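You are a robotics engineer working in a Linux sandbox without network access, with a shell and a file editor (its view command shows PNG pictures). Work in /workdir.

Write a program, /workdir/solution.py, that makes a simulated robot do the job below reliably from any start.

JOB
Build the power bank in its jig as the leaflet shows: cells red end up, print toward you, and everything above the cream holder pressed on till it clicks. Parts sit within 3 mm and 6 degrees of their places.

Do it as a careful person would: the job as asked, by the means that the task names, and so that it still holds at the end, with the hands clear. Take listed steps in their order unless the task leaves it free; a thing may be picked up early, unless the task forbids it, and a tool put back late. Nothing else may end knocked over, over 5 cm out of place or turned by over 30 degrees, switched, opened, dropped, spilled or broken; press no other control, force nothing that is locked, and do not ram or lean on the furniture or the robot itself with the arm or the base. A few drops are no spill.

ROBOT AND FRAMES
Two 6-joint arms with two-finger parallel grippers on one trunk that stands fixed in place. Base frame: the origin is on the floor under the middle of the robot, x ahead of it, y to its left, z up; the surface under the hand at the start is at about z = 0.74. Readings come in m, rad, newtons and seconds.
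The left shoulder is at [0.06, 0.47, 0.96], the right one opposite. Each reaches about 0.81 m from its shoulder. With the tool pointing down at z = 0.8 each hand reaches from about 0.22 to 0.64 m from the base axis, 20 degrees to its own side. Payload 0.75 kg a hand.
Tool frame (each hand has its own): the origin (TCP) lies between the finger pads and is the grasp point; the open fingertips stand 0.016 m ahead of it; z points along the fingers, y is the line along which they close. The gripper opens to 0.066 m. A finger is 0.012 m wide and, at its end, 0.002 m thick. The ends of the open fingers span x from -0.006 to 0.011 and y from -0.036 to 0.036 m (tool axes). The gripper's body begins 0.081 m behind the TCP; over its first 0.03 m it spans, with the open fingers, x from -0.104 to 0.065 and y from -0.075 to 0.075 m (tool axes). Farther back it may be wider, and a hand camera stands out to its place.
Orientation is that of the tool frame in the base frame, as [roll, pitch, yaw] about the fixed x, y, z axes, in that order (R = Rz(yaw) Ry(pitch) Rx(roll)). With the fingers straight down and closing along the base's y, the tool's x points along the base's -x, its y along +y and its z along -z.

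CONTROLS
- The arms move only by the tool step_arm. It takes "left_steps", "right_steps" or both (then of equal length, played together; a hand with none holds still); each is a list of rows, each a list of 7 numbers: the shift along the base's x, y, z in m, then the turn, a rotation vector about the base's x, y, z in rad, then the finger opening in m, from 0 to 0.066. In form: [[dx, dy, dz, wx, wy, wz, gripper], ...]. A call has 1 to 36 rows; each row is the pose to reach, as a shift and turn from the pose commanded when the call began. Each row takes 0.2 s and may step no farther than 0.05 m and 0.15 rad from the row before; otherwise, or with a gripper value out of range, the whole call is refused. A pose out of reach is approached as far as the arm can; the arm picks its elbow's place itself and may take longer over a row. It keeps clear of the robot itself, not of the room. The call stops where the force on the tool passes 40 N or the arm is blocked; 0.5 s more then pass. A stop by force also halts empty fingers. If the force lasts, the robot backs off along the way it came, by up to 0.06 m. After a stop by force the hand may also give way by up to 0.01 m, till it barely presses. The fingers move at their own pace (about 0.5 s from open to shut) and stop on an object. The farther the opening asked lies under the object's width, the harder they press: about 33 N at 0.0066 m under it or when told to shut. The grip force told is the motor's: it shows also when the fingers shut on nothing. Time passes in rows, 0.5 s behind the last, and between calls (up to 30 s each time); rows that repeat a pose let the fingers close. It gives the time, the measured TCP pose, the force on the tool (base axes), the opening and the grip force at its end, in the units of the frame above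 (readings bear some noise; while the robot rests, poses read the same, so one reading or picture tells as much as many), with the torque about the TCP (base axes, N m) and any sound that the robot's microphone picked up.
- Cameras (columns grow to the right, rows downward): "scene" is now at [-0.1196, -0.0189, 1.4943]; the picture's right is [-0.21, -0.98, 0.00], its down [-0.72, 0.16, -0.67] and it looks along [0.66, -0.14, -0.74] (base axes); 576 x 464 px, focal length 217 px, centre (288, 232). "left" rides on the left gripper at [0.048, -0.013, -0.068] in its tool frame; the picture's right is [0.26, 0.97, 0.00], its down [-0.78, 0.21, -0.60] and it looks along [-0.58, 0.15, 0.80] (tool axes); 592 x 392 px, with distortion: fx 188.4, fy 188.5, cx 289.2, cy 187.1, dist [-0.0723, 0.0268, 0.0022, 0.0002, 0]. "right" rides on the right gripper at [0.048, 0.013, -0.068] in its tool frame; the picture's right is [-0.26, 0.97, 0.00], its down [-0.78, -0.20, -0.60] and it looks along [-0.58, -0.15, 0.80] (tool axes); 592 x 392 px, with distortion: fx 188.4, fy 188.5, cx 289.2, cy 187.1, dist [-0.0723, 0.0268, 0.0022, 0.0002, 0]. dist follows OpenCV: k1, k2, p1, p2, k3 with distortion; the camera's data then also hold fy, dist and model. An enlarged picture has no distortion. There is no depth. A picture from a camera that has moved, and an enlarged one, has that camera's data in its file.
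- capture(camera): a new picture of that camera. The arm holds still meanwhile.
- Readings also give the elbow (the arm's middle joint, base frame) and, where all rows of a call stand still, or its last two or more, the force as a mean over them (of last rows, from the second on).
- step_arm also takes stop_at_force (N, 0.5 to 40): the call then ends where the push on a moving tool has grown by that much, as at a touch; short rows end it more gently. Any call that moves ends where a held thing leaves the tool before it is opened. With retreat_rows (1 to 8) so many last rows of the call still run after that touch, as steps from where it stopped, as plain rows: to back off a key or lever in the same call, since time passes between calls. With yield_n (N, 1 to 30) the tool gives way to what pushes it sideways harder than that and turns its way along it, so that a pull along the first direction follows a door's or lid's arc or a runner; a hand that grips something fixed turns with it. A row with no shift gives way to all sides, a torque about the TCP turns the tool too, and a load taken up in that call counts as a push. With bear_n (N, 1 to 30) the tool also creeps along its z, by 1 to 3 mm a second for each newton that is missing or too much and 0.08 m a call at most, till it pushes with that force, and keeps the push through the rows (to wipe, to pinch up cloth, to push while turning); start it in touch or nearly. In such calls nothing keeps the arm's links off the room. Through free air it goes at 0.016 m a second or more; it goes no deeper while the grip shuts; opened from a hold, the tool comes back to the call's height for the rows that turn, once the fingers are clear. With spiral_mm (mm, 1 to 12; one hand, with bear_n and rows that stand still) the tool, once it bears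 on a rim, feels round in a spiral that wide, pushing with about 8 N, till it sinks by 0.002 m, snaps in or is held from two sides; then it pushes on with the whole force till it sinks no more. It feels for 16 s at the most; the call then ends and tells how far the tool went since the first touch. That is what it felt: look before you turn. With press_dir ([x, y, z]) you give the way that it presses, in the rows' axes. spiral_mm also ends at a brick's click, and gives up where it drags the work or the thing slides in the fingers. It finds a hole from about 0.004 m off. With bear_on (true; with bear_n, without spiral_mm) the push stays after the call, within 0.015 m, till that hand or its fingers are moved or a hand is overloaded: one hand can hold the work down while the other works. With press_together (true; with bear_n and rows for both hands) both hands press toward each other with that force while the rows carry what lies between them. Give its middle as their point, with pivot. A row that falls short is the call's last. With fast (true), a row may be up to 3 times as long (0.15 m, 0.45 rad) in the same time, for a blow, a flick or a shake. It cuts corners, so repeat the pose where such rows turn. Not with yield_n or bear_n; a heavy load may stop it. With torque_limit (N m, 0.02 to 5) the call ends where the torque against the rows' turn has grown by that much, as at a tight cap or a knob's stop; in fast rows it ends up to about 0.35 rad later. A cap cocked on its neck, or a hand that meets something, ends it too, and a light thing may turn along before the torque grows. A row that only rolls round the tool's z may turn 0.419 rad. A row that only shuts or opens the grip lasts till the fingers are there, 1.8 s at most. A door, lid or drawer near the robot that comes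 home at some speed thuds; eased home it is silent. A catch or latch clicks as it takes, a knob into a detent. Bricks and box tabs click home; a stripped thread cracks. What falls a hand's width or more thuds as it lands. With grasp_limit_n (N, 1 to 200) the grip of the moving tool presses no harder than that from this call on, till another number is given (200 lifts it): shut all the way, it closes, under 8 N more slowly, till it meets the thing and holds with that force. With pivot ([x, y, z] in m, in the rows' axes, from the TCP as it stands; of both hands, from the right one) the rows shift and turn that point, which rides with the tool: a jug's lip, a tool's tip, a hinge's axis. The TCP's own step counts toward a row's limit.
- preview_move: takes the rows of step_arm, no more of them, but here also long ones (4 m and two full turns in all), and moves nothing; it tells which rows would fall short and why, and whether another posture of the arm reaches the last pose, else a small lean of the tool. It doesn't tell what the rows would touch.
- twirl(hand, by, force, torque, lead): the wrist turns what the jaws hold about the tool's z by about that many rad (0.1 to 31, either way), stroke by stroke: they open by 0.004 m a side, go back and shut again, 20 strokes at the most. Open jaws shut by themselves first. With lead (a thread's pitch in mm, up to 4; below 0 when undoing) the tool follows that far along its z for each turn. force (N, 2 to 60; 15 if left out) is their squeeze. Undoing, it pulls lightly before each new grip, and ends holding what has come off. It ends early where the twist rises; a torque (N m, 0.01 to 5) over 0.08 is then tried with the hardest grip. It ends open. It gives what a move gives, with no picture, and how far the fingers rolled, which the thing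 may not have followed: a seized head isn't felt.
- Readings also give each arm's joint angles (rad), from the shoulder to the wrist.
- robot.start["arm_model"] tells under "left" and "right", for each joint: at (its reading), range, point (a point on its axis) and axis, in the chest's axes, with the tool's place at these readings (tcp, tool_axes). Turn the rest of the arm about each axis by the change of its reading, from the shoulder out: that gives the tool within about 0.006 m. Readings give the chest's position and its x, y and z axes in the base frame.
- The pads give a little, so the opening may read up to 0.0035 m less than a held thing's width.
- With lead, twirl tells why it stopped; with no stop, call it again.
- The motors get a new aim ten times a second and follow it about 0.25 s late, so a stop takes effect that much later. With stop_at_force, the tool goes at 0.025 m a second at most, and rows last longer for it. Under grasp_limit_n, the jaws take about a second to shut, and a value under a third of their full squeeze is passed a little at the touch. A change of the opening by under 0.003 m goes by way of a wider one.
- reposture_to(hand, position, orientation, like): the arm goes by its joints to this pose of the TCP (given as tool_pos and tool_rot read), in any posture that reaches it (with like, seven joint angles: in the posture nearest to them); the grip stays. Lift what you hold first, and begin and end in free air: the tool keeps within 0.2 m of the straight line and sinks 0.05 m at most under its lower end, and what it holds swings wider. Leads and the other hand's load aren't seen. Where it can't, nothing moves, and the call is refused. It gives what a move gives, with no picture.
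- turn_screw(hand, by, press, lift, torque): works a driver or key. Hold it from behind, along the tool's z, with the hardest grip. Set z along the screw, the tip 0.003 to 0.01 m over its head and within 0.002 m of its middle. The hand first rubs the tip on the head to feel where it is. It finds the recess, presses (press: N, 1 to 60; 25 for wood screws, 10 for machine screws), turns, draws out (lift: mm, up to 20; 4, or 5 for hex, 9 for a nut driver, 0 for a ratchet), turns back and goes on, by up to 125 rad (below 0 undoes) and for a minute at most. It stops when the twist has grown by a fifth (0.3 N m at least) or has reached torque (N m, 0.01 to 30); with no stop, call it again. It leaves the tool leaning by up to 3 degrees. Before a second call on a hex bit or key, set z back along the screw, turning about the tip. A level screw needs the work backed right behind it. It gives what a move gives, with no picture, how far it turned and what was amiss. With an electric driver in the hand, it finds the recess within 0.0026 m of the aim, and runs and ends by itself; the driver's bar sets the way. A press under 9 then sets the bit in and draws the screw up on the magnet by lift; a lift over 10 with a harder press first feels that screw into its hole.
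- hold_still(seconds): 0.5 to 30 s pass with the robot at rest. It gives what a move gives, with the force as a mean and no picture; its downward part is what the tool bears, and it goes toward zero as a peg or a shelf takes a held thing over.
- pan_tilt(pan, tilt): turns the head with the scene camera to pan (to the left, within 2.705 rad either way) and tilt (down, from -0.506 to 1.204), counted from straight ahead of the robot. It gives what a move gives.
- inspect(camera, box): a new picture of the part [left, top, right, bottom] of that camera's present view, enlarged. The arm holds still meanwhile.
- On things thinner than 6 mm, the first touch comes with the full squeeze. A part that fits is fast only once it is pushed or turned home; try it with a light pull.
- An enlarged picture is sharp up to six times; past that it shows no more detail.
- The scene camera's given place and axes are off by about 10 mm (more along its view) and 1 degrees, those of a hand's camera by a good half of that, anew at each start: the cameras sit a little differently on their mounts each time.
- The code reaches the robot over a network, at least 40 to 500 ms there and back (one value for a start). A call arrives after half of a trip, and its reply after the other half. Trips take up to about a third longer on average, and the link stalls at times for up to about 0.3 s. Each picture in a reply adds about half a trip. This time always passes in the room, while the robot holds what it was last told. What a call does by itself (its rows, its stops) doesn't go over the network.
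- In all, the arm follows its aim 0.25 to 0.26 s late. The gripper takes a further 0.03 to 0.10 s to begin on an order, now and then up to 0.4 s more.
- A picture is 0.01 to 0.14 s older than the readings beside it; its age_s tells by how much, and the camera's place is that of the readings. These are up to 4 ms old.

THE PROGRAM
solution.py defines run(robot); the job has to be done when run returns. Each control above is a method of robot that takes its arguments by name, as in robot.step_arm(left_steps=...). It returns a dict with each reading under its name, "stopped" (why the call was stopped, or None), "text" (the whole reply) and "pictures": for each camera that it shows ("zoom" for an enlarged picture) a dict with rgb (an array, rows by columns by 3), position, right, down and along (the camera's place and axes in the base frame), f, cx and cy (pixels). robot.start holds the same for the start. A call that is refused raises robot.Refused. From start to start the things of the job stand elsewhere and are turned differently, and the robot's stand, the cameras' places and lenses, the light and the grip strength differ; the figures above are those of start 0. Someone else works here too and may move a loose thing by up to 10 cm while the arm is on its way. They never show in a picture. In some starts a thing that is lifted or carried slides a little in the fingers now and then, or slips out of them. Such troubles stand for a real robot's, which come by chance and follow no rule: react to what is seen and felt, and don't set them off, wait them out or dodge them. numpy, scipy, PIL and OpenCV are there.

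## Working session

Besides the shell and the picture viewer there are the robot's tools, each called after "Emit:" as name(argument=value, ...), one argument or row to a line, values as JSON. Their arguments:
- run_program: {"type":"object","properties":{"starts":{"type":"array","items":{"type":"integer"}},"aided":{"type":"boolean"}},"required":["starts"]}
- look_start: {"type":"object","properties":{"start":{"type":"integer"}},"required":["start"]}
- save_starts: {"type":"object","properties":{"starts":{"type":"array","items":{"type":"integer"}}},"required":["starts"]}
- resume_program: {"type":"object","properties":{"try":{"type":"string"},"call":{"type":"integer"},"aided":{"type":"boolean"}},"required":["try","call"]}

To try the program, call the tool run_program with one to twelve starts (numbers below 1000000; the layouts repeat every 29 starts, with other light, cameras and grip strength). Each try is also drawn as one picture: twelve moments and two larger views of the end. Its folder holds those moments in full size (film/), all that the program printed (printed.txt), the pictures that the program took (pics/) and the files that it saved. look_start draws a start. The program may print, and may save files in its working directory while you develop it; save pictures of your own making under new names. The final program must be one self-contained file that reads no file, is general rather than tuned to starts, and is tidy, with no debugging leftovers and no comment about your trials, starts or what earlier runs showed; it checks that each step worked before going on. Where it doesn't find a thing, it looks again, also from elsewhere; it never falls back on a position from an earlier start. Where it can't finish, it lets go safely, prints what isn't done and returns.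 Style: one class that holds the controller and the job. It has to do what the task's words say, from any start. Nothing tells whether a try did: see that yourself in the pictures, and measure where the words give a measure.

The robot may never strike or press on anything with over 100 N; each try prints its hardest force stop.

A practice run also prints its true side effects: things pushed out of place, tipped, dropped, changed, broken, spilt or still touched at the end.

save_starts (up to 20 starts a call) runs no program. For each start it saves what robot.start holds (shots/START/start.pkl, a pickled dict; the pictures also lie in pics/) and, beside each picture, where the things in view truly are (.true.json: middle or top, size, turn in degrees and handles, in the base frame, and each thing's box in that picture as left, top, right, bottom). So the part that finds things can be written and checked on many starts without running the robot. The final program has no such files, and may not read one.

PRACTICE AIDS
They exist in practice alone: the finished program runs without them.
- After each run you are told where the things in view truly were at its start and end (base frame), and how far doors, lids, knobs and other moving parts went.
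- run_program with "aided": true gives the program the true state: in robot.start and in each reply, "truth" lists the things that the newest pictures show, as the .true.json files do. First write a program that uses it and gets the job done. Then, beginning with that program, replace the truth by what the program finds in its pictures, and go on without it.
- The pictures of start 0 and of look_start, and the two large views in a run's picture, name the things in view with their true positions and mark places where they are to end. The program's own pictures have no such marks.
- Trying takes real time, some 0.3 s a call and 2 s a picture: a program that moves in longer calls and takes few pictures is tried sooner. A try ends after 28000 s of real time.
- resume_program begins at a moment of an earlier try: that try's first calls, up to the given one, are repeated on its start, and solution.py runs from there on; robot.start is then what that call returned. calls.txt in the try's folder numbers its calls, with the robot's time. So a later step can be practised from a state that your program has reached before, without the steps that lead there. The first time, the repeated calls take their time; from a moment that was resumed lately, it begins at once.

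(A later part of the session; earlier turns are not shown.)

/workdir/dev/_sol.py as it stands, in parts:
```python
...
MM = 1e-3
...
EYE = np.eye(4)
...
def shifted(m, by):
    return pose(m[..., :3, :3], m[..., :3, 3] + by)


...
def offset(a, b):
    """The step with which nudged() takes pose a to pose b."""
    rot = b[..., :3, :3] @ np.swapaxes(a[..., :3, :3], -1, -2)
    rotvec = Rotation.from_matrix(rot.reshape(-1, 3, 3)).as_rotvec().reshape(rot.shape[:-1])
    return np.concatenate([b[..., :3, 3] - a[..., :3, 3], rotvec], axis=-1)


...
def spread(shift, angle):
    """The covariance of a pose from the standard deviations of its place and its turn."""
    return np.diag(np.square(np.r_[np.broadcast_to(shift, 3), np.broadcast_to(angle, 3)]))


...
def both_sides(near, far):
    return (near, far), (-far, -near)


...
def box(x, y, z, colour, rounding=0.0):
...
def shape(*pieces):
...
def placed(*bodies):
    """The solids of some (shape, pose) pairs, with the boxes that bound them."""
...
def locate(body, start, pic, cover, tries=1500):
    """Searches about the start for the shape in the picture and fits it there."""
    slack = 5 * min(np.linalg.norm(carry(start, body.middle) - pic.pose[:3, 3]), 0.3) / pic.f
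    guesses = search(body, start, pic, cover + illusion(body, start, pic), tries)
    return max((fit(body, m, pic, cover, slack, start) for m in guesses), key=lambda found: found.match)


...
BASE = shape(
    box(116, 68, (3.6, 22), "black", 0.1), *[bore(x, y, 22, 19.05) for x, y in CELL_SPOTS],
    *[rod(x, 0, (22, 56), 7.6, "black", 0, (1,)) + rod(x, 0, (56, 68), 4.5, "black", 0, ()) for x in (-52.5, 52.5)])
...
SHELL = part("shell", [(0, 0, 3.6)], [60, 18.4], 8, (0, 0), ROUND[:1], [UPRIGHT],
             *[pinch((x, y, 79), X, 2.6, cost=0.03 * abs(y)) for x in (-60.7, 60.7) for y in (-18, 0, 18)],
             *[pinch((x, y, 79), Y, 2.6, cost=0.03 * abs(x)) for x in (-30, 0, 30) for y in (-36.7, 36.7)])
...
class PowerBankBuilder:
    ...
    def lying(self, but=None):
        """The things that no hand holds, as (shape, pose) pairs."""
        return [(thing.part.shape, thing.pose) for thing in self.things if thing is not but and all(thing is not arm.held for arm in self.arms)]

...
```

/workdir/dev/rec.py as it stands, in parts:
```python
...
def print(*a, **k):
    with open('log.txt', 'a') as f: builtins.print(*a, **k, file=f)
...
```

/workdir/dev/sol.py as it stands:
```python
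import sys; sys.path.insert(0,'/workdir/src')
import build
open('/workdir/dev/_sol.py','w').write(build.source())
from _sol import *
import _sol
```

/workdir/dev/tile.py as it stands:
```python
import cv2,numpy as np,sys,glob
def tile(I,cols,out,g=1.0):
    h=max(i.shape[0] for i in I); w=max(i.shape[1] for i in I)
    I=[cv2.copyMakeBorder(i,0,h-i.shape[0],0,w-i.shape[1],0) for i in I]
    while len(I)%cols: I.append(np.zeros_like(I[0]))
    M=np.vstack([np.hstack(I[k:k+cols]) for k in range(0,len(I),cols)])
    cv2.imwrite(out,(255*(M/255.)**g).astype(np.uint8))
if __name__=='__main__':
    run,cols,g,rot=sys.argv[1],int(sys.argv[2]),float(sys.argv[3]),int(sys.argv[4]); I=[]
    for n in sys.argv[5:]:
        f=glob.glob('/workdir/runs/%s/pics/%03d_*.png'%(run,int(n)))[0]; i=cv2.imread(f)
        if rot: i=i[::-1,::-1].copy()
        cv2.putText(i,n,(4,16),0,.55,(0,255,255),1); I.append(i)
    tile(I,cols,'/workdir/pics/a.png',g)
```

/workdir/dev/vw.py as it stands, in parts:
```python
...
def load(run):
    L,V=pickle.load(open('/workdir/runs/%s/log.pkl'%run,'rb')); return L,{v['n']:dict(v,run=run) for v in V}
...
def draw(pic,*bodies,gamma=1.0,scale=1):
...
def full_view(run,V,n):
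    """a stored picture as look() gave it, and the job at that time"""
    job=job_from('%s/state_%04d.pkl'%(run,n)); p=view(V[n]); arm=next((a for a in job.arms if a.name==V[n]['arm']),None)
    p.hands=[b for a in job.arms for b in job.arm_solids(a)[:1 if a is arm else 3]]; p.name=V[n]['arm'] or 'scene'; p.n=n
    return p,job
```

Emit:
run_program(
  starts=[4,10],
)

```text
start 4: the program ran to its end; ended at 1036 s after 668 calls; force stops 0; side effects: none; picture: runs/031_start4/film.png
truly, at the start (base frame, m): teal battery cell middle [0.458, 0.326, 0.78], turned -139.0 degrees; teal battery cell middle [0.448, 0.243, 0.78], turned 130.0 degrees; teal battery cell middle [0.448, 0.191, 0.78], turned 170.0 degrees; teal battery cell middle [0.332, 0.131, 0.772], turned 120.0 degrees; teal battery cell middle [0.546, 0.315, 0.78], turned -75.0 degrees; teal battery cell middle [0.701, 0.275, 0.78], turned 11.0 degrees; teal battery cell middle [0.513, 0.191, 0.78], turned -30.0 degrees; teal battery cell middle [0.559, 0.136, 0.78], turned -28.0 degrees; cream cell holder middle [0.608, 0.27, 0.763], turned -90.0 degrees; red contact rail middle [0.511, 0.002, 0.754], turned 75.0 degrees; red contact rail middle [0.549, -0.014, 0.754], turned 90.0 degrees; green charge board middle [0.364, -0.071, 0.752], turned -98.0 degrees; white charge display middle [0.35, -0.263, 0.748], turned -1.0 degrees; grey case shell middle [0.583, -0.23, 0.792], turned -77.0 degrees; black case lid middle [0.495, -0.388, 0.759], turned -46.0 degrees; white dust plug middle [0.524, -0.113, 0.758], turned -32.0 degrees
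truly, at the end (base frame, m): teal battery cell middle [0.458, 0.326, 0.78], turned -139.0 degrees; teal battery cell middle [0.448, 0.243, 0.78], turned 130.0 degrees; teal battery cell middle [0.448, 0.191, 0.78], turned 170.0 degrees; teal battery cell middle [0.332, 0.131, 0.772], turned 120.0 degrees; teal battery cell middle [0.546, 0.315, 0.78], turned -75.0 degrees; teal battery cell middle [0.701, 0.275, 0.78], turned 11.0 degrees; teal battery cell middle [0.513, 0.191, 0.78], turned -30.0 degrees; teal battery cell middle [0.559, 0.136, 0.78], turned -28.0 degrees; cream cell holder middle [0.617, -0.067, 0.816], turned 101.0 degrees; red contact rail middle [0.496, 0.005, 0.754], turned 88.0 degrees; red contact rail middle [0.548, -0.014, 0.754], turned 90.0 degrees; green charge board middle [0.617, -0.067, 0.831], turned -79.0 degrees; white charge display middle [0.622, -0.091, 0.837], turned -79.0 degrees; grey case shell middle [0.275, -0.018, 0.784], turned 120.0 degrees; black case lid middle [0.495, -0.388, 0.759], turned -46.0 degrees; white dust plug middle [0.524, -0.113, 0.758], turned -32.0 degrees
calls 660 pics 137 real 1162 s cpu 74

start 10: the program ran to its end; ended at 168 s after 103 calls; force stops 2, the hardest at 46 N; side effects: bank shell is still touched; picture: runs/031_start10/film.png
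truly, at the start (base frame, m): teal battery cell middle [0.448, 0.295, 0.78], turned 90.0 degrees; teal battery cell middle [0.448, 0.243, 0.78], turned 130.0 degrees; teal battery cell middle [0.448, 0.191, 0.78], turned 170.0 degrees; teal battery cell middle [0.309, 0.049, 0.772], turned -161.0 degrees; teal battery cell middle [0.533, 0.331, 0.78], turned 21.0 degrees; teal battery cell middle [0.721, 0.238, 0.78], turned -120.0 degrees; teal battery cell middle [0.7, 0.174, 0.78], turned 16.0 degrees; teal battery cell middle [0.694, 0.133, 0.78], turned 29.0 degrees; cream cell holder middle [0.608, 0.27, 0.763], turned -90.0 degrees; red contact rail middle [0.489, -0.122, 0.754], turned -107.0 degrees; red contact rail middle [0.411, -0.019, 0.754], turned 133.0 degrees; green charge board middle [0.524, -0.211, 0.76], turned -19.0 degrees; white charge display middle [0.355, -0.395, 0.748], turned -112.0 degrees; grey case shell middle [0.364, -0.238, 0.789], turned -67.0 degrees; black case lid middle [0.668, -0.345, 0.759], turned 89.0 degrees; orange button cap middle [0.507, -0.43, 0.755], turned 65.0 degrees
truly, at the end (base frame, m): teal battery cell middle [0.448, 0.295, 0.78], turned 90.0 degrees; teal battery cell middle [0.448, 0.243, 0.78], turned 130.0 degrees; teal battery cell middle [0.448, 0.191, 0.78], turned 170.0 degrees; teal battery cell middle [0.309, 0.049, 0.772], turned -161.0 degrees; teal battery cell middle [0.533, 0.331, 0.78], turned 21.0 degrees; teal battery cell middle [0.721, 0.238, 0.78], turned -120.0 degrees; teal battery cell middle [0.7, 0.174, 0.78], turned 16.0 degrees; teal battery cell middle [0.694, 0.133, 0.78], turned 29.0 degrees; cream cell holder middle [0.272, -0.114, 0.748], turned 174.0 degrees;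 red contact rail middle [0.489, -0.122, 0.754], turned -107.0 degrees; red contact rail middle [0.411, -0.019, 0.754], turned 133.0 degrees; green charge board middle [0.524, -0.211, 0.76], turned -19.0 degrees; grey case shell middle [0.271, -0.203, 0.793], turned -40.0 degrees; black case lid middle [0.668, -0.345, 0.759], turned 89.0 degrees; white dust plug middle [0.304, -0.044, 0.75], turned 125.0 degrees; white dust plug middle [0.515, -0.083, 0.758], turned -161.0 degrees
EXC Refused('row 2 steps farther than a row can; nothing moved') _answer:53 <- call:67 <- f:1976 <- call:973 <- play:1012 <- follow:1049 <- settle:1078 <- grasp:1496
calls 100 pics 41 real 141 s cpu 23
```

```bash
cd /workdir/runs; grep -v "^\s*[0-9]* \(far\|near\|at\|in hand\|down\)" 031_start4/log.txt | grep -v "^     \(scene\|left\|right\)" | cut -c1-150 | head -150; echo ------; tail -42 031_start10/log.txt | cut -c1-200
```

```text
0.71 [-0.058 -0.62  -0.748]
right 0.93 8 0.8
left 0.92 8 0.54
== holder [ 0.  0. 56.] call 46 real 62
   doubt plug 1.44 [ 48. -99.  -1.] plug 1.56
   doubt plug 1.28 [ 203. -257.   -5.] display 1.46
   doubt plug 1.13 [ 41. -66.  -1.] plug 1.44
   doubt shell 1.09 [166. -38.  -3.] shell 1.01
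   doubt plug 0.90 [ 361. -325.  -11.] plug 1.28
   doubt board 0.87 [   7. -255.   -7.] board 0.99
   examined holder 1.81 [ 2.  -4.9  4.3 -5.  -5.4 -2.8] tilt 0
  chart [0.5 6.2]
  pick left 6.6 [ 0.   0.  12.5] 0.013900000000000001
   opening 12.6 for 13.9
  move left rest 6.2
  pick right 4.7 [-0.    -0.707 12.793] 0.039799999999999995
   opening 39.1 for 39.8
  move right seat 3.2
REFUSED reposture_to it found no way there; nothing moved
REFUSED reposture_to it found no way there; nothing moved
REFUSED reposture_to it found no way there; nothing moved
   101 stack right 0.92/304 [-0.6  0.3  0.1] [0. 1. 2.] sd [0.1 0.2 0.2] [3. 2. 2.]
   101   thing 0.81/316 [0.3 0.1 0.2] [-0. -2. -3.] sd [0.2 0.3 0.2] [4. 3. 4.]
   peck 0 [0. 0.] 0.4 [-2.1  0.  18.4] [-0.5  0.3  3.8] [-3. -3. -0.] [-8.0, -6.4, 2.5]
   sunk [-0.4  0.1  0.3] [ 1. -0.  1.] [1.8, 2.7, 4.1]
   107 stack right 0.89/195 [0.3 0.  0.5] [ 1. -1.  3.] sd [0.1 0.2 0.2] [2. 2. 2.]
   107   thing 0.93/361 [0.6 0.  0.1] [-3.  0.  4.] sd [0.1 0.3 0.2] [3. 3. 4.]
   seated 0.93 [ 0.6  0.   0.2 -2.6  0.   3.8]
== board [ 0.  0. 66.] call 107 real 161
   examined board 1.18 [   -0.5    -0.3   -17.1 -3080.3   431.3   -18.2] tilt 1
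  chart [0.8 5.3]
  pick right 8.4 [ 3.   0.  15.5] 0.007
   opening 6.3 for 7.0
  move right pass 8.3
REFUSED reposture_to it found no way there; nothing moved
REFUSED reposture_to it found no way there; nothing moved
   opening 25.7 for 27.0
  move left pass 4.3
   opening 53.2 for 54.4
  move right seat 0.8
   167 stack right 0.82/189 [ 0.6 -0.7 -0.3] [ 2. -0.  6.] sd [0.2 0.2 0.3] [3. 3. 2.]
   167   thing 0.73/311 [-0.5  0.2 -0. ] [ 2.  5. -1.] sd [0.2 0.3 0.5] [7. 6. 3.]
   peck 0 [0. 0.] 1.1 [-1.4 -0.1 14.3] [0.1 0.2 2. ] [-20.  -6.   3.] [10.9, 11.9, -4.4]
   sunk [0.7 0.2 1.1] [-1. -1.  1.] [2.6, 1.5, 2.8]
   176 stack right 0.84/210 [-1.  -0.2 -0.2] [-1.  2. -2.] sd [0.1 0.2 0.3] [3. 2. 2.]
   176   thing 0.81/392 [0.1 0.5 1.6] [9. 2. 4.] sd [0.1 0.4 0.5] [9. 4. 4.]
   seated 0.81 [0.1 0.5 1.6 9.  2.1 3.9]
  SOUND 185 heard snap
   press tilt 33 roll 0 touch [-0.4  1.4 -2.2]
   188 stack right 0.80/215 [-0.1  0.9  0.6] [-2. -0.  1.] sd [0.2 0.2 0.2] [2. 2. 2.]
   188   thing 0.77/409 [0.3 0.5 0.5] [3. 0. 0.] sd [0.3 0.4 0.4] [10.  5.  5.]
   seated 0.77 [0.3 0.5 0.5 3.2 0.5 0. ]
== display [24.  0. 75.] call 188 real 307
   examined display 1.48 [  0.6   0.   -0.1   1.4 -17.7  -0.5] tilt 1
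   blues [ 0.63 -0.01]
  chart [10.2 14.5]
  pick right 11.6 [ 0.     3.536 14.036] 0.02
   opening 18.9 for 20.0
  move right seat 10.1
REFUSED reposture_to it found no way there; nothing moved
   211 stack right 0.87/138 [-0.7 -0.9 -0.9] [-5. -1.  4.] sd [0.2 0.3 0.3] [4. 4. 1.]
   211   thing 0.84/90 [0.1 0.4 0.2] [-0.  0. -1.] sd [0.3 0.2 0.6] [ 8. 14.  6.]
  SOUND 216 heard snap
   peck 0 [0. 0.] 1.3 [-2.1 -1.  10.8] [ 0.  -1.1  0.9] [-26. -15.   5.] [7.9, 7.1, -2.4]
   219 stack right 0.76/363 [ 0.9 -0.1  0.2] [-5. -3. -2.] sd [0.2 0.2 0.3] [3. 3. 2.]
   219   thing 0.98/113 [ 0.1 -0.1  0.6] [-4.  4.  0.] sd [0.2 0.3 0.8] [ 9. 15.  6.]
   seated 0.98 [ 0.1 -0.1  0.6 -4.2  3.8  0.5]
== shell [0. 0. 4.] call 219 real 353
   examined shell 1.02 [-0.5 -0.3  0.3  1.1  1.5 -1.1] tilt 1
   contrast 0.714
  chart [0.7 4.1]
  pick right 1.4 [ -1.414 -36.7    77.586] 0.0026000000000000003
   opening 2.3 for 2.6
  move right seat 1.4
   246 stack right 0.52/301 [-0.8 -0.8 -0.7] [-0. -1.  1.] sd [0.4 0.4 0.8] [4. 5. 4.]
   246   thing 0.73/149 [ 0.3 -0.4 -0.3] [-4. -3.  2.] sd [0.3 0.3 0.6] [4. 5. 4.]
   peck 0 [0. 0.] 1.4 [-1.8 -1.  63.4] [-2.9 -0.6 45.1] [-12.  -4.  -1.] [-5.0, -2.1, -0.6]
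   253 stack right 0.63/433 [ 0.6 -0.2  0. ] [-3. -0.  2.] sd [0.4 0.4 0.6] [4. 4. 3.]
   253   thing 0.72/120 [ 0.8  0.9 -0.3] [10. -4.  2.] sd [0.3 0.4 0.5] [5. 5. 4.]
   peck 0 [0. 0.] 2.4 [-3.3 -0.3 19.3] [ 1.5 -0.8 17.8] [ 5.  7. -0.] [-13.5, -6.4, 5.6]
   260 stack right 0.63/430 [-0.2 -0.3  1.1] [-1. -1. -2.] sd [0.4 0.3 0.5] [4. 4. 3.]
   260   thing 0.65/118 [0.4 2.  0.3] [20.  1.  2.] sd [0.4 0.5 0.5] [7. 5. 3.]
   peck 1 [0.  0.2] 0.5 [-2.  -0.  23.2] [ 1.5  0.2 15.7] [ 8.  6. -2.] [-5.7, -3.1, 3.6]
   sunk [ 6.1  1.4 15.8] [15. 19.  4.] [-15.9, -10.6, 10.0]
   268 stack right 0.69/520 [-0.8  0.6  0.3] [-1.  2. -4.] sd [0.4 0.3 0.5] [3. 4. 3.]
   268   thing 0.61/123 [-0.5  2.4 12. ] [-23. -16. -10.] sd [0.4 0.4 0.5] [5. 4. 3.]
   seated 0.61 [ -0.5   2.4  15.  -23.5 -16.3  -9.6]
  SOUND 271 heard pop
  STOPPED 271 stopped (right hand): the held thing left the tool; the commanded pose is now the measured one
   press tilt 25 roll 0 touch [-2.3  2.3  8.1]
    F 3 [-1.2 -0.7  3.3] [11.4, 10.2, -1.7]
    F 6 [ 2.5 -4.5 -3.7] [0.1, 0.9, -1.4]
    F 9 [ 4.1 -5.9 -4.6] [3.3, 2.7, -0.1]
    F 12 [  7.4 -10.6 -12.9] [-6.9, -5.4, -1.2]
   284 stack right 0.24/589 [ 0.5 -0.7 -0.6] [ 1. -0.  0.] sd [0.4 0.5 0.5] [5. 4. 4.]
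   284   thing 0.18/220 [ 0.  -0.5 -5.5] [88. -9. -6.] sd [0.6 0.6 1.2] [ 8. 10. 11.]
   seated 0.18 [0. 0. 3. 0. 0. 0.]
   285 stack left 0.30/469 [-1.2  2.1  0.5] [-4. -1.  0.] sd [0.9 0.7 0.6] [4. 4. 4.]
   285   thing 0.21/374 [-0.3  0.2 -2. ] [ -4.  19. -20.] sd [0.6 0.6 1.3] [7. 7. 8.]
   seated 0.21 [0. 0. 3. 0. 0. 0.]
Snag: the shell is not in its seat.
   gone rail 0.53
   gone shell 0.25
   doubt shell 0.97 [-141.  -56.    3.] shell 1.07
   examined shell 1.15 [ 0.5 -1.1  1.7  1.9  0.1  1. ] tilt 11
   contrast 0.013
  chart [0.7 4.1]
  pick left 4.7 [-60.7    -1.     77.268] 0.0026000000000000003
   opening 2.4 for 2.6
  move left rest 4.4
  pick right 1.4 [ -1.414 -36.7    77.586] 0.0026000000000000003
   opening 2.3 for 2.6
  move right seat 1.3
   333 stack right 0.30/343 [ 0.8 -3.3 -0.5] [3. 1. 2.] sd [0.5 0.4 1. ] [4. 5. 4.]
   333   thing 0.75/150 [ 0.1 -0.3 -0.2] [-3.  1. -0.] sd [0.7 0.7 0.7] [5. 5. 5.]
   peck 0 [0. 0.] 0.9 [-1.5  0.5 64.2] [ 4.3  0.8 63.9] [11. 23. -7.] [3.4, -0.7, 8.4]
   339 stack right 0.27/296 [-0.6 -2.  -0.3] [ 3. -1.  1.] sd [0.5 0.5 1. ] [5. 5. 5.]
   339   thing 0.74/149 [1.3 0.2 0.1] [  3. -12.  -4.] sd [0.7 0.7 0.7] [5. 5. 5.]
   peck 1 [ 0.  -0.2] 1.2 [-2.4 -0.8 63.1] [ 1.8 -0.5 62. ] [8. 9. 1.] [-11.7, -6.7, 4.7]
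   peck 2 [0. 0.] 0.6 [-1.5 -0.1 63.6] [ 2.6  0.5 61.8] [10. 11. -2.] [-6.8, -4.2, 5.1]
REFUSED reposture_to it found no way there; nothing moved
REFUSED reposture_to it found no way there; nothing moved
   357 stack right 0.19/307 [-2.6 -2.8  0.5] [ 4. -3.  1.] sd [0.6 0.5 1. ] [5. 5. 5.]
   357   thing 0.75/150 [ 1.  -0.1 -0.1] [ -2. -11.   2.] sd [0.7 0.7 0.7] [5. 5. 5.]
   358 stack left 0.20/205 [ 0.3  2.6 -0.1] [-2.  2.  6.] sd [0.6 0.4 0.7] [4. 4. 3.]
   358   thing 0.71/197 [0.8 0.4 0.2] [ 4. -6. -0.] sd [0.6 0.6 0.6] [3. 4. 4.]
   peck 3 [ 0.  -0.2] 2.0 [-1.2 -1.6 66.8] [ 4.1 -0.5 62.2] [12. 13.  3.] [6.7, 1.8, 7.8]
   peck 4 [ 0.  -0.2] 2.1 [-3.2 -1.  64.2] [ 2.5 -0.3 62. ] [ 7. 16. -2.] [-10.1, -5.4, 6.7]
   peck 5 [0.  0.8] 0.6 [-2.   1.  66.4] [ 5.4  3.2 62. ] [12. 22. -1.] [8.5, 1.4, 8.8]
   376 stack right 0.23/221 [ 2.2 -2.7 -1.3] [4. 2. 1.] sd [0.5 0.5 1. ] [5. 5. 5.]
   376   thing 0.73/148 [2.1 0.1 0.2] [  0. -24.  -3.] sd [0.7 0.7 0.7] [5. 5. 5.]
   377 stack left 0.19/153 [2.1 2.7 2.7] [-2.  1.  2.] sd [0.5 0.4 0.6] [5. 4. 4.]
   377   thing 0.71/195 [0.8 0.5 0.3] [ 4. -7.  1.] sd [0.6 0.6 0.6] [3. 4. 4.]
   peck 6 [0.  0.5] 2.5 [-2.8  2.  62. ] [ 4.5  2.5 61.6] [10. 20. -8.] [8.1, 2.2, 8.0]
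   peck 7 [0.  0.5] 0.7 [-1.7  0.1 63.9] [ 3.5  0.5 62. ] [12. 17. -9.] [-2.2, -1.3, 6.8]
   peck 8 [0. 1.] 0.6 [-2.2  1.2 64.4] [ 3.5  3.1 61.9] [ 9. 16. -2.] [-12.1, -6.4, 6.0]
   392 stack right 0.22/337 [-4.4 -0.3  2.2] [ 0. -3.  1.] sd [0.5 0.5 1. ] [5. 5. 5.]
   392   thing 0.76/147 [ 2.  -0.7 -0.1] [ -7. -23.  -3.] sd [0.7 0.7 0.7] [5. 5. 5.]
   393 stack left 0.20/118 [ 2.  -0.2  1.2] [-0. -0.  0.] sd [0.5 0.3 0.7] [5. 5. 4.]
   393   thing 0.71/198 [0.7 0.4 0.6] [ 4. -8.  1.] sd [0.6 0.6 0.6] [3. 4. 4.]
   peck 9 [0.  0.8] 1.0 [-2.4  0.7 63. ] [ 3.5 -0.2 62.4] [12. 12. -9.] [2.7, -0.1, 6.3]
   peck 10 [0. 1.] 1.1 [-2.4  0.5 63.4] [ 4.  -1.2 62.4] [11. 12. -8.] [-5.1, -3.6, 5.6]
   peck 11 [0. 1.] 0.9 [-1.9  0.7 62.7] [ 4.6  1.8 61.9] [11. 27. -8.] [9.6, 2.5, 8.2]
Snag: the shell does not enter its seat.
   examined shell 1.10 [ 0.1  0.4 -1.5 -5.   1.5  7.2] tilt 0
   contrast 0.226
  chart [0.7 4.1]
  pick right 2.0 [ -1.414 -36.7    77.586] 0.0026000000000000003
   opening 2.5 for 2.6
  move right seat 1.3
------
     scene green 0.12 [-115. -311.   10.] 0.00 
     scene green 0.11 [163. -48.  10.] 1.17 board
     scene black 0.49 [ 142. -279.   10.] 0.61 lid
     scene black 0.49 [279.  39.  10.] 1.33 lid
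     scene orange 0.73 [ 364. -118.   10.] 1.46 button
     scene white 0.91 [ 374. -208.   10.] 1.52 plug
     scene white 0.83 [ -21. -320.   10.] 1.19 plug
     scene white 0.78 [  19. -103.   10.] 1.34 plug
     scene white 0.68 [ 331. -276.   10.] 1.19 plug
     scene white 0.52 [ 195. -274.   10.] 0.70 display
     scene white 0.50 [ 213. -266.   10.] 0.75 display
     scene white 0.39 [ 178. -286.   10.] 0.83 display
   doubt plug 1.52 [ 372. -211.   -1.] plug 1.64
   doubt plug 1.34 [  20. -106.   -1.] plug 1.43
   doubt shell 1.24 [ 174. -254.   -5.] shell 0.21
   doubt plug 1.19 [ -19. -316.   -9.] plug 1.16
   doubt plug 1.19 [ 325. -260.   -4.] display 1.26
   doubt board 1.17 [147. -99.   0.] board 1.35
   doubt shell 1.15 [ 175. -252.   -9.] shell 0.23
   doubt cell 1.09 [-114. -313.   -9.] cell 1.11
   doubt cell 1.08 [-198.   75.   63.] cell 1.25
   doubt cell 0.89 [-233.   55.   19.] cell 1.26
   examined holder 1.77 [ 2.1 -5.1  4.2 -4.2 -8.1 -6.2] tilt 0
  chart [0.6 6.5]
  pick left 6.9 [ 0.     0.259 12.534] 0.039799999999999995
   76 far 0.96/345 [-0.2 -0.9  1.3] [-1.  2.  3.] sd [0.1 0.1 0.3] [5. 4. 1.]
   78 near 0.95/331 [ 0.3 -0.2 -0. ] [-1. -1. -3.] sd [0.1 0.  0.2] [4. 3. 1.]
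   80 at  [0.8 0.1 0. ] [-1. -3.  0.] 
   opening 38.8 for 39.8
   83 in hand 0.91/311 [ 0.8 -0.3 -0.2] [4. 1. 4.] sd [0.1 0.1 0.2] [5. 3. 1.]
  move left rest 6.3
REFUSED reposture_to it found no way there; nothing moved
REFUSED reposture_to it found no way there; nothing moved
   91 down  [ 1.2 -0.3  2.5] [ 3. -7. -4.] 
  pick right 3.0 [ 0.    -0.707 12.793] 0.039799999999999995
  STOPPED 97 stopped (right hand): the force on the tool passed its limit at 40 N (the readings are from after the stop); the commanded pose is now the measured one
   98 far 0.88/370 [-3.5 -0.6  0.3] [ -2.   9. -71.] sd [0.1 0.1 0.4] [4. 5. 2.]
  STOPPED 99 stopped in row 9 (right hand): the force on the tool passed its limit at 46 N (the readings are from after the stop); the commanded pose is now the measured one
   100 near 0.62/272 [-1.3 -0.   0.3] [  1.  -8. -16.] sd [0.2 0.1 0.4] [5. 6. 3.]
REFUSED step_arm row 2 steps farther than a row can; nothing moved
EXC Refused('row 2 steps farther than a row can; nothing moved') _answer:53 <- call:67 <- f:1976 <- call:973 <- play:1012 <- follow:1049 <- settle:1078 <- grasp:1496
calls 100 pics 41 real 141 s cpu 23
```

View /workdir/runs/031_start4/film.png

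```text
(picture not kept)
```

```bash
cd /workdir/dev; cat lk.py; rm -f ../pics/a.png; python3 lk.py 031_start4 3 1 246 253 260 268 284 285; python3 - <<'EOF'
import pickle,numpy as np
L=pickle.load(open('/workdir/runs/031_start4/log.pkl','rb'))[0]
for e in L:
    if 'right_tool_pos' in e and 250<=e['n']<=275: print(e['n'],e['call'],e['right_tool_pos'],e['right_tool_rot'],e['right_force'],e['right_gripper_width'],e.get('heard'))
EOF
```

```text
"""lk.py run cols scale n n n : views with the believed things drawn in"""
from vw import *
import os
run,cols,sc=sys.argv[1],int(sys.argv[2]),float(sys.argv[3]); L,V=load(run); ims=[]; ns=sorted(V)
for a in sys.argv[4:]:
    plain=a.endswith('p'); n=int(a.rstrip('p')); n=min(ns,key=lambda k:abs(k-n)); p=view(V[n]); nxt=[k for k in ns if k>n]
    job=job_from('%s/state_%04d.pkl'%(run,n))
    im=draw(p,*([] if plain else [(t.part.shape,t.pose) for t in job.things]),gamma=.75,scale=sc); cv2.putText(im,'%d %s'%(n,V[n]['arm']),(4,16),0,.55,(0,255,255),1); ims.append(im)
tile(ims,cols,'/workdir/pics/a.png')
250 step_arm [0.5883, -0.077, 0.9049] [3.035, -0.814, 1.62] [2.7, 1.3, 1.7] 0.0023 None
251 step_arm [0.5887, -0.0772, 0.887] [3.058, -0.81, 1.608] [-5.0, -2.1, -0.6] 0.0023 None
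252 step_arm [0.5891, -0.0773, 0.8658] [3.063, -0.806, 1.601] [0.1, -0.2, 2.1] 0.0023 None
254 step_arm [0.5884, -0.0778, 0.8619] [3.06, -0.806, 1.608] [16.1, 8.4, -3.9] 0.0023 None
255 step_arm [0.5895, -0.0773, 0.8672] [3.056, -0.812, 1.609] [-6.3, -2.8, -2.6] 0.0023 None
256 step_arm [0.5898, -0.0771, 0.8632] [3.061, -0.814, 1.604] [1.3, 1.4, 1.3] 0.0023 None
257 step_arm [0.5885, -0.0779, 0.861] [3.07, -0.808, 1.597] [3.4, 3.0, -3.7] 0.0023 None
258 step_arm [0.5916, -0.0768, 0.859] [3.051, -0.819, 1.611] [-13.5, -6.4, 5.6] 0.0023 None
259 step_arm [0.5904, -0.0769, 0.8635] [3.069, -0.812, 1.599] [-1.1, -1.2, -4.0] 0.0023 None
261 step_arm [0.5873, -0.0776, 0.8638] [3.087, -0.81, 1.583] [9.0, 3.2, -4.8] 0.0023 None
262 step_arm [0.5873, -0.0774, 0.8653] [3.089, -0.814, 1.581] [-2.4, -1.5, -5.0] 0.0023 None
263 step_arm [0.5883, -0.0767, 0.867] [3.084, -0.817, 1.583] [-3.3, -1.9, -3.4] 0.0023 None
264 step_arm [0.5906, -0.0749, 0.8593] [3.076, -0.82, 1.586] [-5.7, -3.1, 3.6] 0.0023 None
265 step_arm [0.5929, -0.0727, 0.859] [3.063, -0.833, 1.6] [-15.9, -10.6, 10.0] 0.0023 None
266 step_arm [0.5928, -0.0737, 0.8496] [3.071, -0.822, 1.592] [-12.4, -6.3, 3.4] 0.0068 None
267 step_arm [0.5926, -0.095, 0.8704] [3.068, -0.826, 1.599] [15.7, 7.6, -3.1] 0.0068 None
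269 step_arm [0.5911, -0.0954, 0.8738] [3.089, -0.822, 1.583] [-1.1, 0.2, -6.1] 0.0022 None
270 reposture_to [0.5834, -0.0784, 0.9797] [2.475, 0.014, 2.742] [16.5, 8.8, 0.4] 0.0022 None
271 reposture_to [0.5876, -0.0541, 0.8864] [3.131, 0.475, -2.45] [-8.1, -5.1, -0.2] 0.0001 pop
272 step_arm [0.5924, -0.0516, 0.8994] [3.14, 0.517, -2.445] [16.9, 13.8, -1.0] 0.0001 None
273 step_arm [0.5913, -0.0547, 0.8928] [3.138, 0.489, -2.447] [-14.1, -10.4, -0.6] 0.0001 None
274 step_arm [0.5908, -0.056, 0.887] [3.14, 0.48, -2.447] [10.5, 8.5, -0.2] 0.0001 None
275 step_arm [0.5911, -0.055, 0.8893] [3.133, 0.484, -2.451] [4.6, 3.3, 1.4] 0.0001 None
```

View /workdir/pics/a.png

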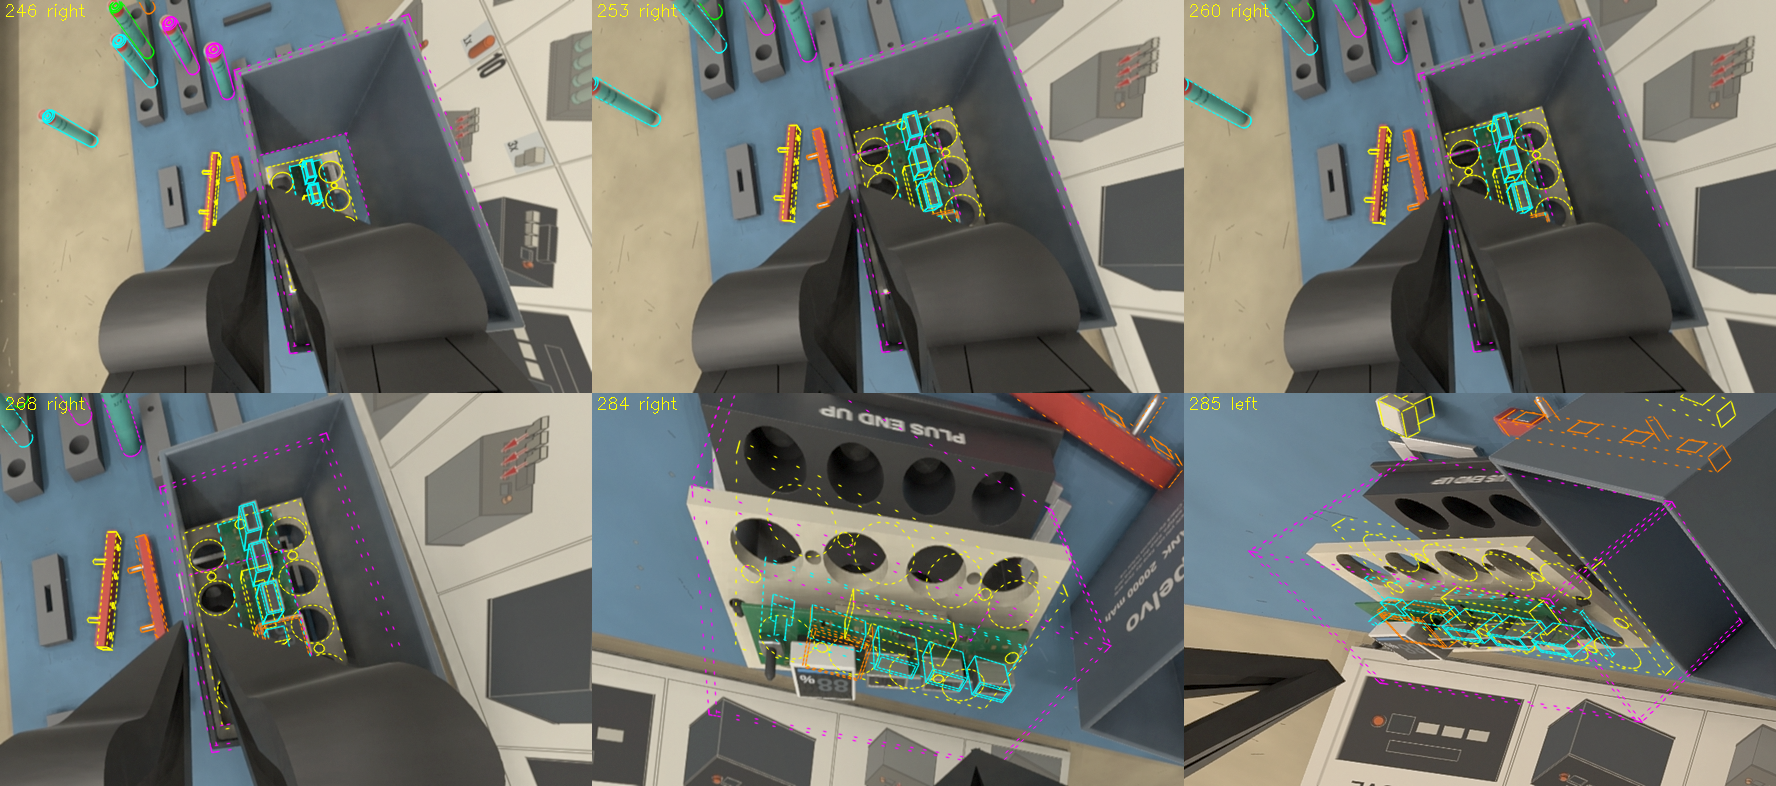

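```bash
cd /workdir/dev; cat > /tmp/s1.py <<'EOF'
from vw import *
run='031_start4'; L,V=load(run); ims=[]
print([n for n in V if 219<n<270])
for n in (246,253,260,268):
    p,job=full_view(run,V,n); t=[t for t in job.things if t.part is SHELL][0]
    p.blockers=np.vstack([placed(*p.hands,*job.lying(t),(BASE,EYE)).planes])
    m=t.pose if n<268 else shifted(SHELL.seats[0],.017*Z)
    f=locate(SHELL.shape,m,p,spread(3*MM,.05),5000)
    f=locate(SHELL.shape,f.pose,p,spread(3*MM,.05),5000)
    print(n,round(f.match,2),offset(SHELL.seats[0],t.pose)*1e3,offset(SHELL.seats[0],f.seems)*1e3,np.sqrt(np.diag(f.cover))*1e3)
    ims.append(draw(p,(SHELL.shape,f.seems),gamma=.6,scale=1.7))
tile(ims,2,'/workdir/pics/a.png')
EOF
rm -f ../pics/a.png; PYTHONPATH=. python3 /tmp/s1.py; sed -n '/== shell/,/246 stack/p' ../runs/031_start4/log.txt
```

```text
== shell [0. 0. 4.] call 219 real 353
   examined shell 1.02 [-0.5 -0.3  0.3  1.1  1.5 -1.1] tilt 1
   contrast 0.714
  chart [0.7 4.1]
  pick right 1.4 [ -1.414 -36.7    77.586] 0.0026000000000000003
   233 far 0.65/157 [-3. -1. -2.] [-12.  -8.  -6.] sd [0.2 0.2 0.3] [2. 3. 2.]
   235 near 0.57/154 [ 0.2 -0.   0.4] [ 0.  4. -1.] sd [0.2 0.1 0.2] [2. 3. 2.]
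   238 at  [ 0.3 -1.  -0.1] [-1.  1.  2.] 
   opening 2.3 for 2.6
   241 in hand 0.76/148 [ 1.4 -0.4 -3. ] [ 3.  4. -2.] sd [0.2 0.2 0.2] [2. 3. 2.]
  move right seat 1.4
   246 stack right 0.52/301 [-0.8 -0.8 -0.7] [-0. -1.  1.] sd [0.4 0.4 0.8] [4. 5. 4.]Traceback (most recent call last):
  File "/tmp/s1.py", line 1, in <module>
    from vw import *
  File "/workdir/dev/vw.py", line 1, in <module>
    from sol import *
  File "/workdir/dev/sol.py", line 4, in <module>
    from _sol import *
  File "/workdir/dev/_sol.py", line 4, in <module>
    import cv2
ModuleNotFoundError: No module named 'cv2'
```

View /workdir/pics/a.png

```text
The path /workdir/pics/a.png does not exist. Please provide a valid path.
```

```bash
cd /workdir/dev; printf '#!/bin/bash\ncd /workdir/dev; rm -f ../pics/a.png; OMP_NUM_THREADS=1 PYTHONPATH=.:$PYTHONPATH python3 "$@"\n' > py; chmod +x py; ./py /tmp/s1.py
```

```text
[222, 223, 224, 226, 229, 233, 235, 241, 246, 253, 260, 268]
246 0.73 [-2.96  0.61 76.61  9.74  7.77  1.6 ] [-2.68  0.2  76.18  6.17  5.84  3.64] [0.16 0.17 0.23 2.19 3.02 1.66]
253 0.63 [  2.18  -2.16  24.07 -15.87  -5.71  -2.21] [ 3.53  1.65 22.55 29.9  -2.92 -0.14] [0.28 0.39 0.23 5.05 4.64 1.79]
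260 0.65 [ 1.06 -0.28 21.75 -5.4  -3.8  -0.54] [ 1.76  2.99 21.52 30.   -1.1   2.15] [0.26 0.39 0.22 5.06 4.07 1.79]
268 0.56 [0. 0. 3. 0. 0. 0.] [  0.16   5.14  17.1   29.34 -29.1  -23.22] [0.38 0.56 0.26 7.35 4.13 2.66]
```

View /workdir/pics/a.png

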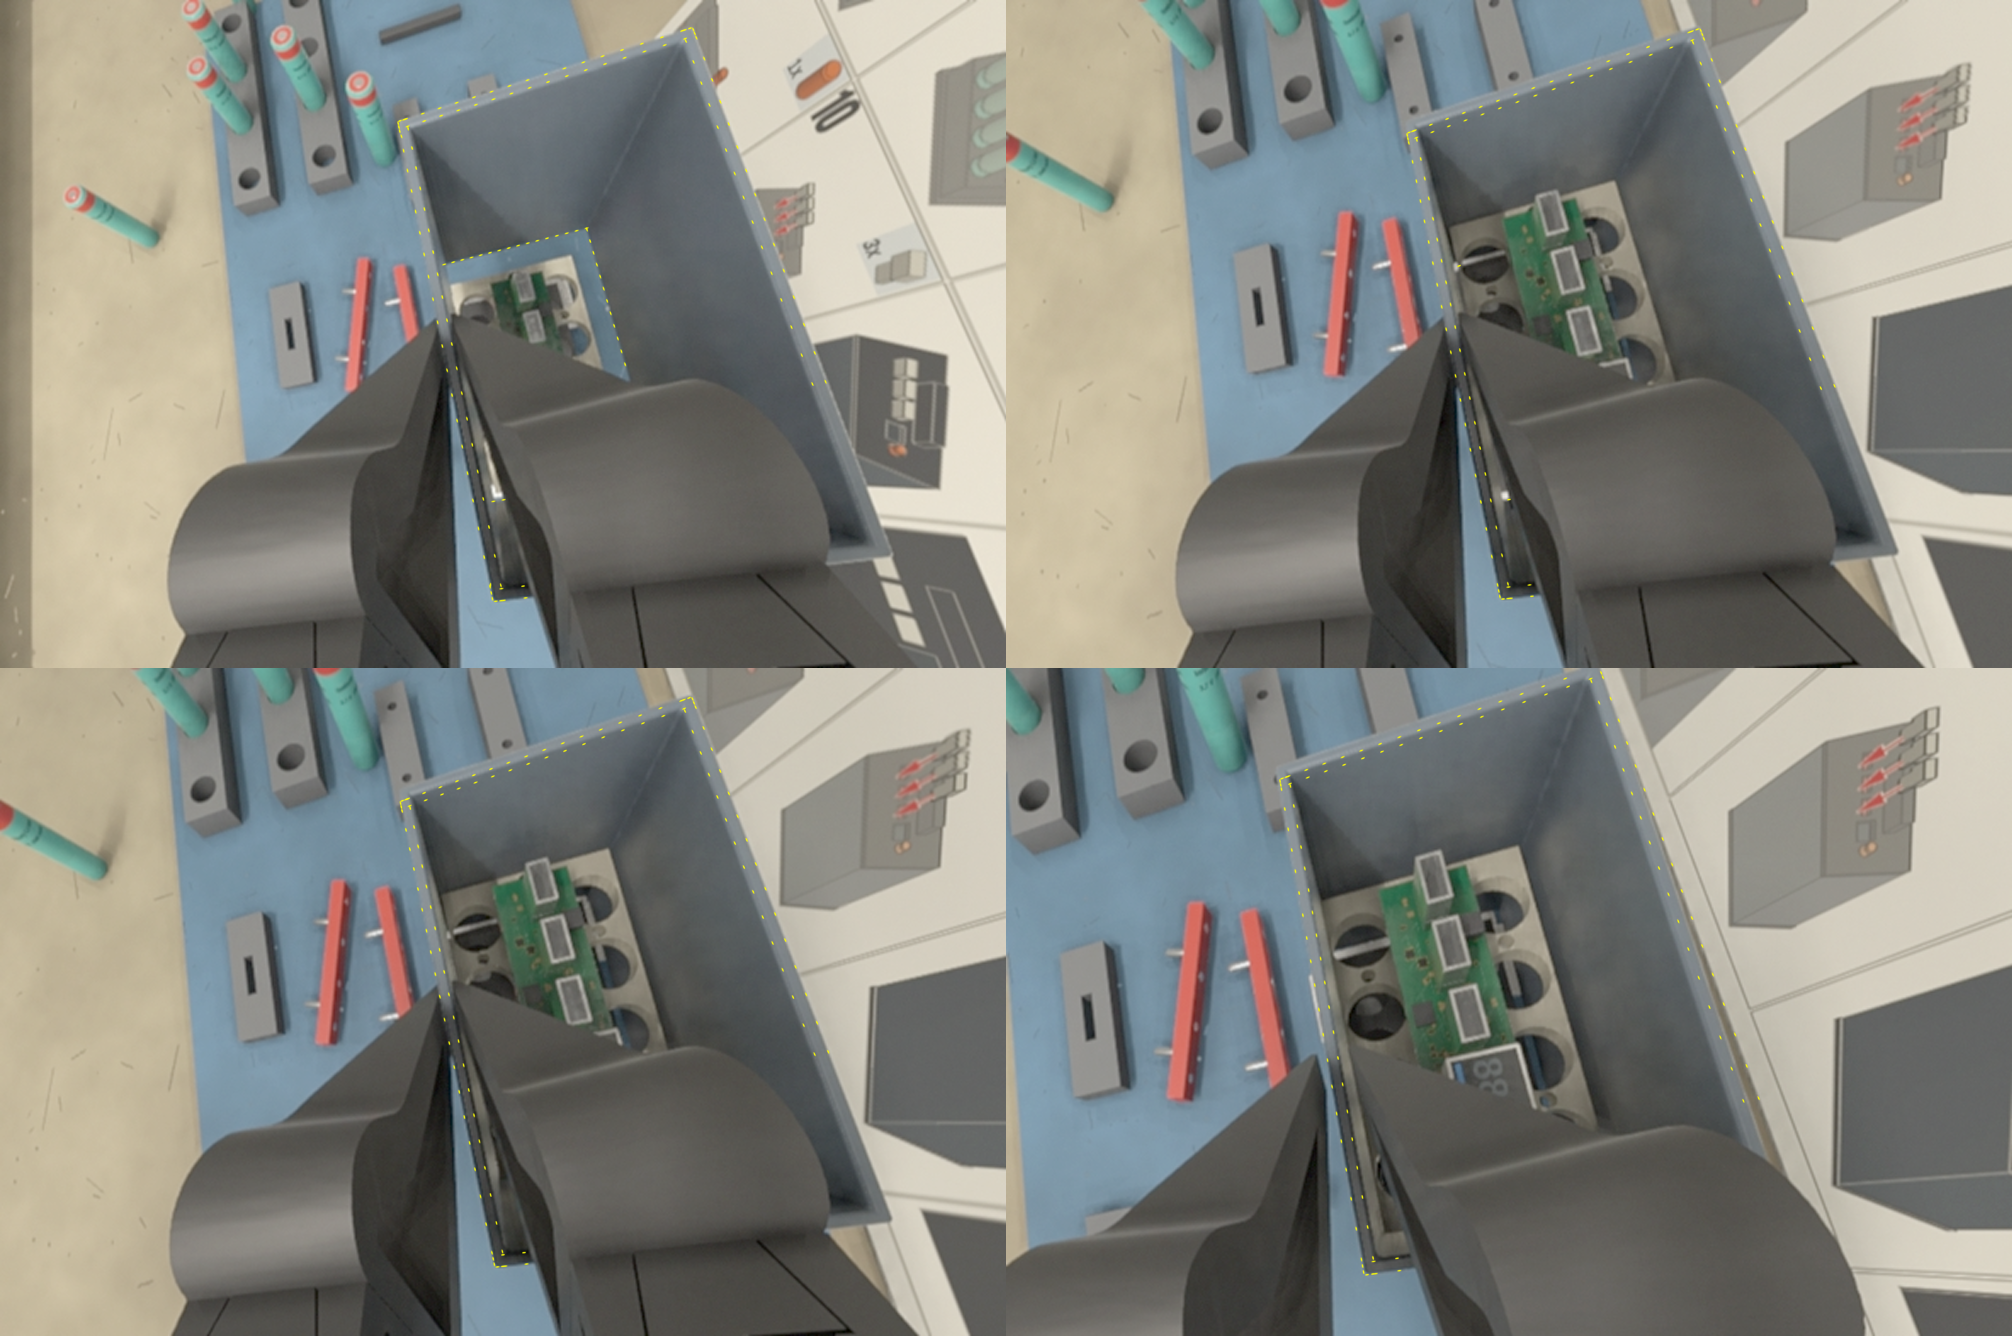

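```bash
cd /workdir/dev; python3 - <<'EOF'
import json,glob
seen=set()
for f in glob.glob('/workdir/shots/0/pics/*.true.json')+glob.glob('/workdir/shots/9/pics/*.true.json'):
    d=json.load(open(f)); d=d if isinstance(d,list) else d.get('things',d)
    for t in d:
        if t['name'] not in seen: seen.add(t['name']); print({k:v for k,v in t.items() if k!='box'})
EOF
cat > /tmp/s1.py <<'EOF'
from vw import *
run='031_start4'; L,V=load(run); ims=[]
def shell(t,w=124,d=76,h=88): return shape(*[box(w, y, (0, h), "slate") for y in both_sides(d/2-t, d/2)], *[box(x, d, (0, h), "slate") for x in both_sides(w/2-t, w/2)])
for n in (226,229,233,235,241,246,253,260):
    p,job=full_view(run,V,n); t=[t for t in job.things if t.part is SHELL][0]
    p.blockers=np.vstack([placed(*p.hands,*job.lying(t),(BASE,EYE)).planes])
    out=[]
    for th in (2,2.4,2.8,3.2,3.6,4):
        b=shell(th); f=locate(b,t.pose,p,spread(3*MM,.05),3000); f=locate(b,f.pose,p,spread(2*MM,.03),3000); out.append(f.match)
    print(n,np.round(out,2))
    if n in (229,235,246): ims.append(draw(p,gamma=.6,scale=1.5))
tile(ims,3,'/workdir/pics/a.png')
EOF
./py /tmp/s1.py
```

```text
{'name': 'teal battery cell', 'centre': [0.448, 0.295, 0.78], 'size': [0.018, 0.018, 0.065], 'yaw': 90.0, 'tilt': 0, 'foot_top_z': [0.748, 0.813]}
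{'name': 'cream cell holder', 'centre': [0.653, 0.305, 0.762], 'size': [0.114, 0.066, 0.017], 'yaw': 123.0, 'tilt': 9, 'foot_top_z': [0.748, 0.775]}
{'name': 'red contact rail', 'centre': [0.599, 0.088, 0.76], 'size': [0.1, 0.012, 0.021], 'yaw': -146.0, 'tilt': 0, 'foot_top_z': [0.75, 0.771]}
{'name': 'green charge board', 'centre': [0.5, 0.022, 0.76], 'size': [0.096, 0.027, 0.025], 'yaw': -90.0, 'tilt': 0, 'foot_top_z': [0.748, 0.773]}
{'name': 'white charge display', 'centre': [0.501, -0.138, 0.756], 'size': [0.02, 0.018, 0.016], 'yaw': 88.0, 'tilt': 0, 'foot_top_z': [0.748, 0.763]}
{'name': 'grey case shell', 'centre': [0.594, -0.244, 0.792], 'size': [0.124, 0.076, 0.088], 'yaw': 44.0, 'tilt': 0, 'foot_top_z': [0.748, 0.836]}
{'name': 'black case lid', 'centre': [0.376, -0.318, 0.755], 'size': [0.124, 0.076, 0.022], 'yaw': 83.0, 'tilt': 6, 'foot_top_z': [0.739, 0.771]}
{'name': 'orange button cap', 'centre': [0.453, -0.2, 0.755], 'size': [0.01, 0.01, 0.014], 'yaw': -141.0, 'tilt': 0, 'foot_top_z': [0.748, 0.762]}
226 [0.66 0.72 0.71 0.52 0.49 0.44]
229 [0.69 0.69 0.72 0.78 0.76 0.76]
233 [0.66 0.65 0.72 0.77 0.75 0.64]
235 [0.66 0.72 0.82 0.81 0.72 0.69]
241 [0.67 0.75 0.83 0.82 0.74 0.72]
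246 [0.65 0.72 0.81 0.82 0.76 0.68]
253 [0.56 0.65 0.77 0.8  0.71 0.65]
260 [0.55 0.66 0.69 0.68 0.72 0.65]
```

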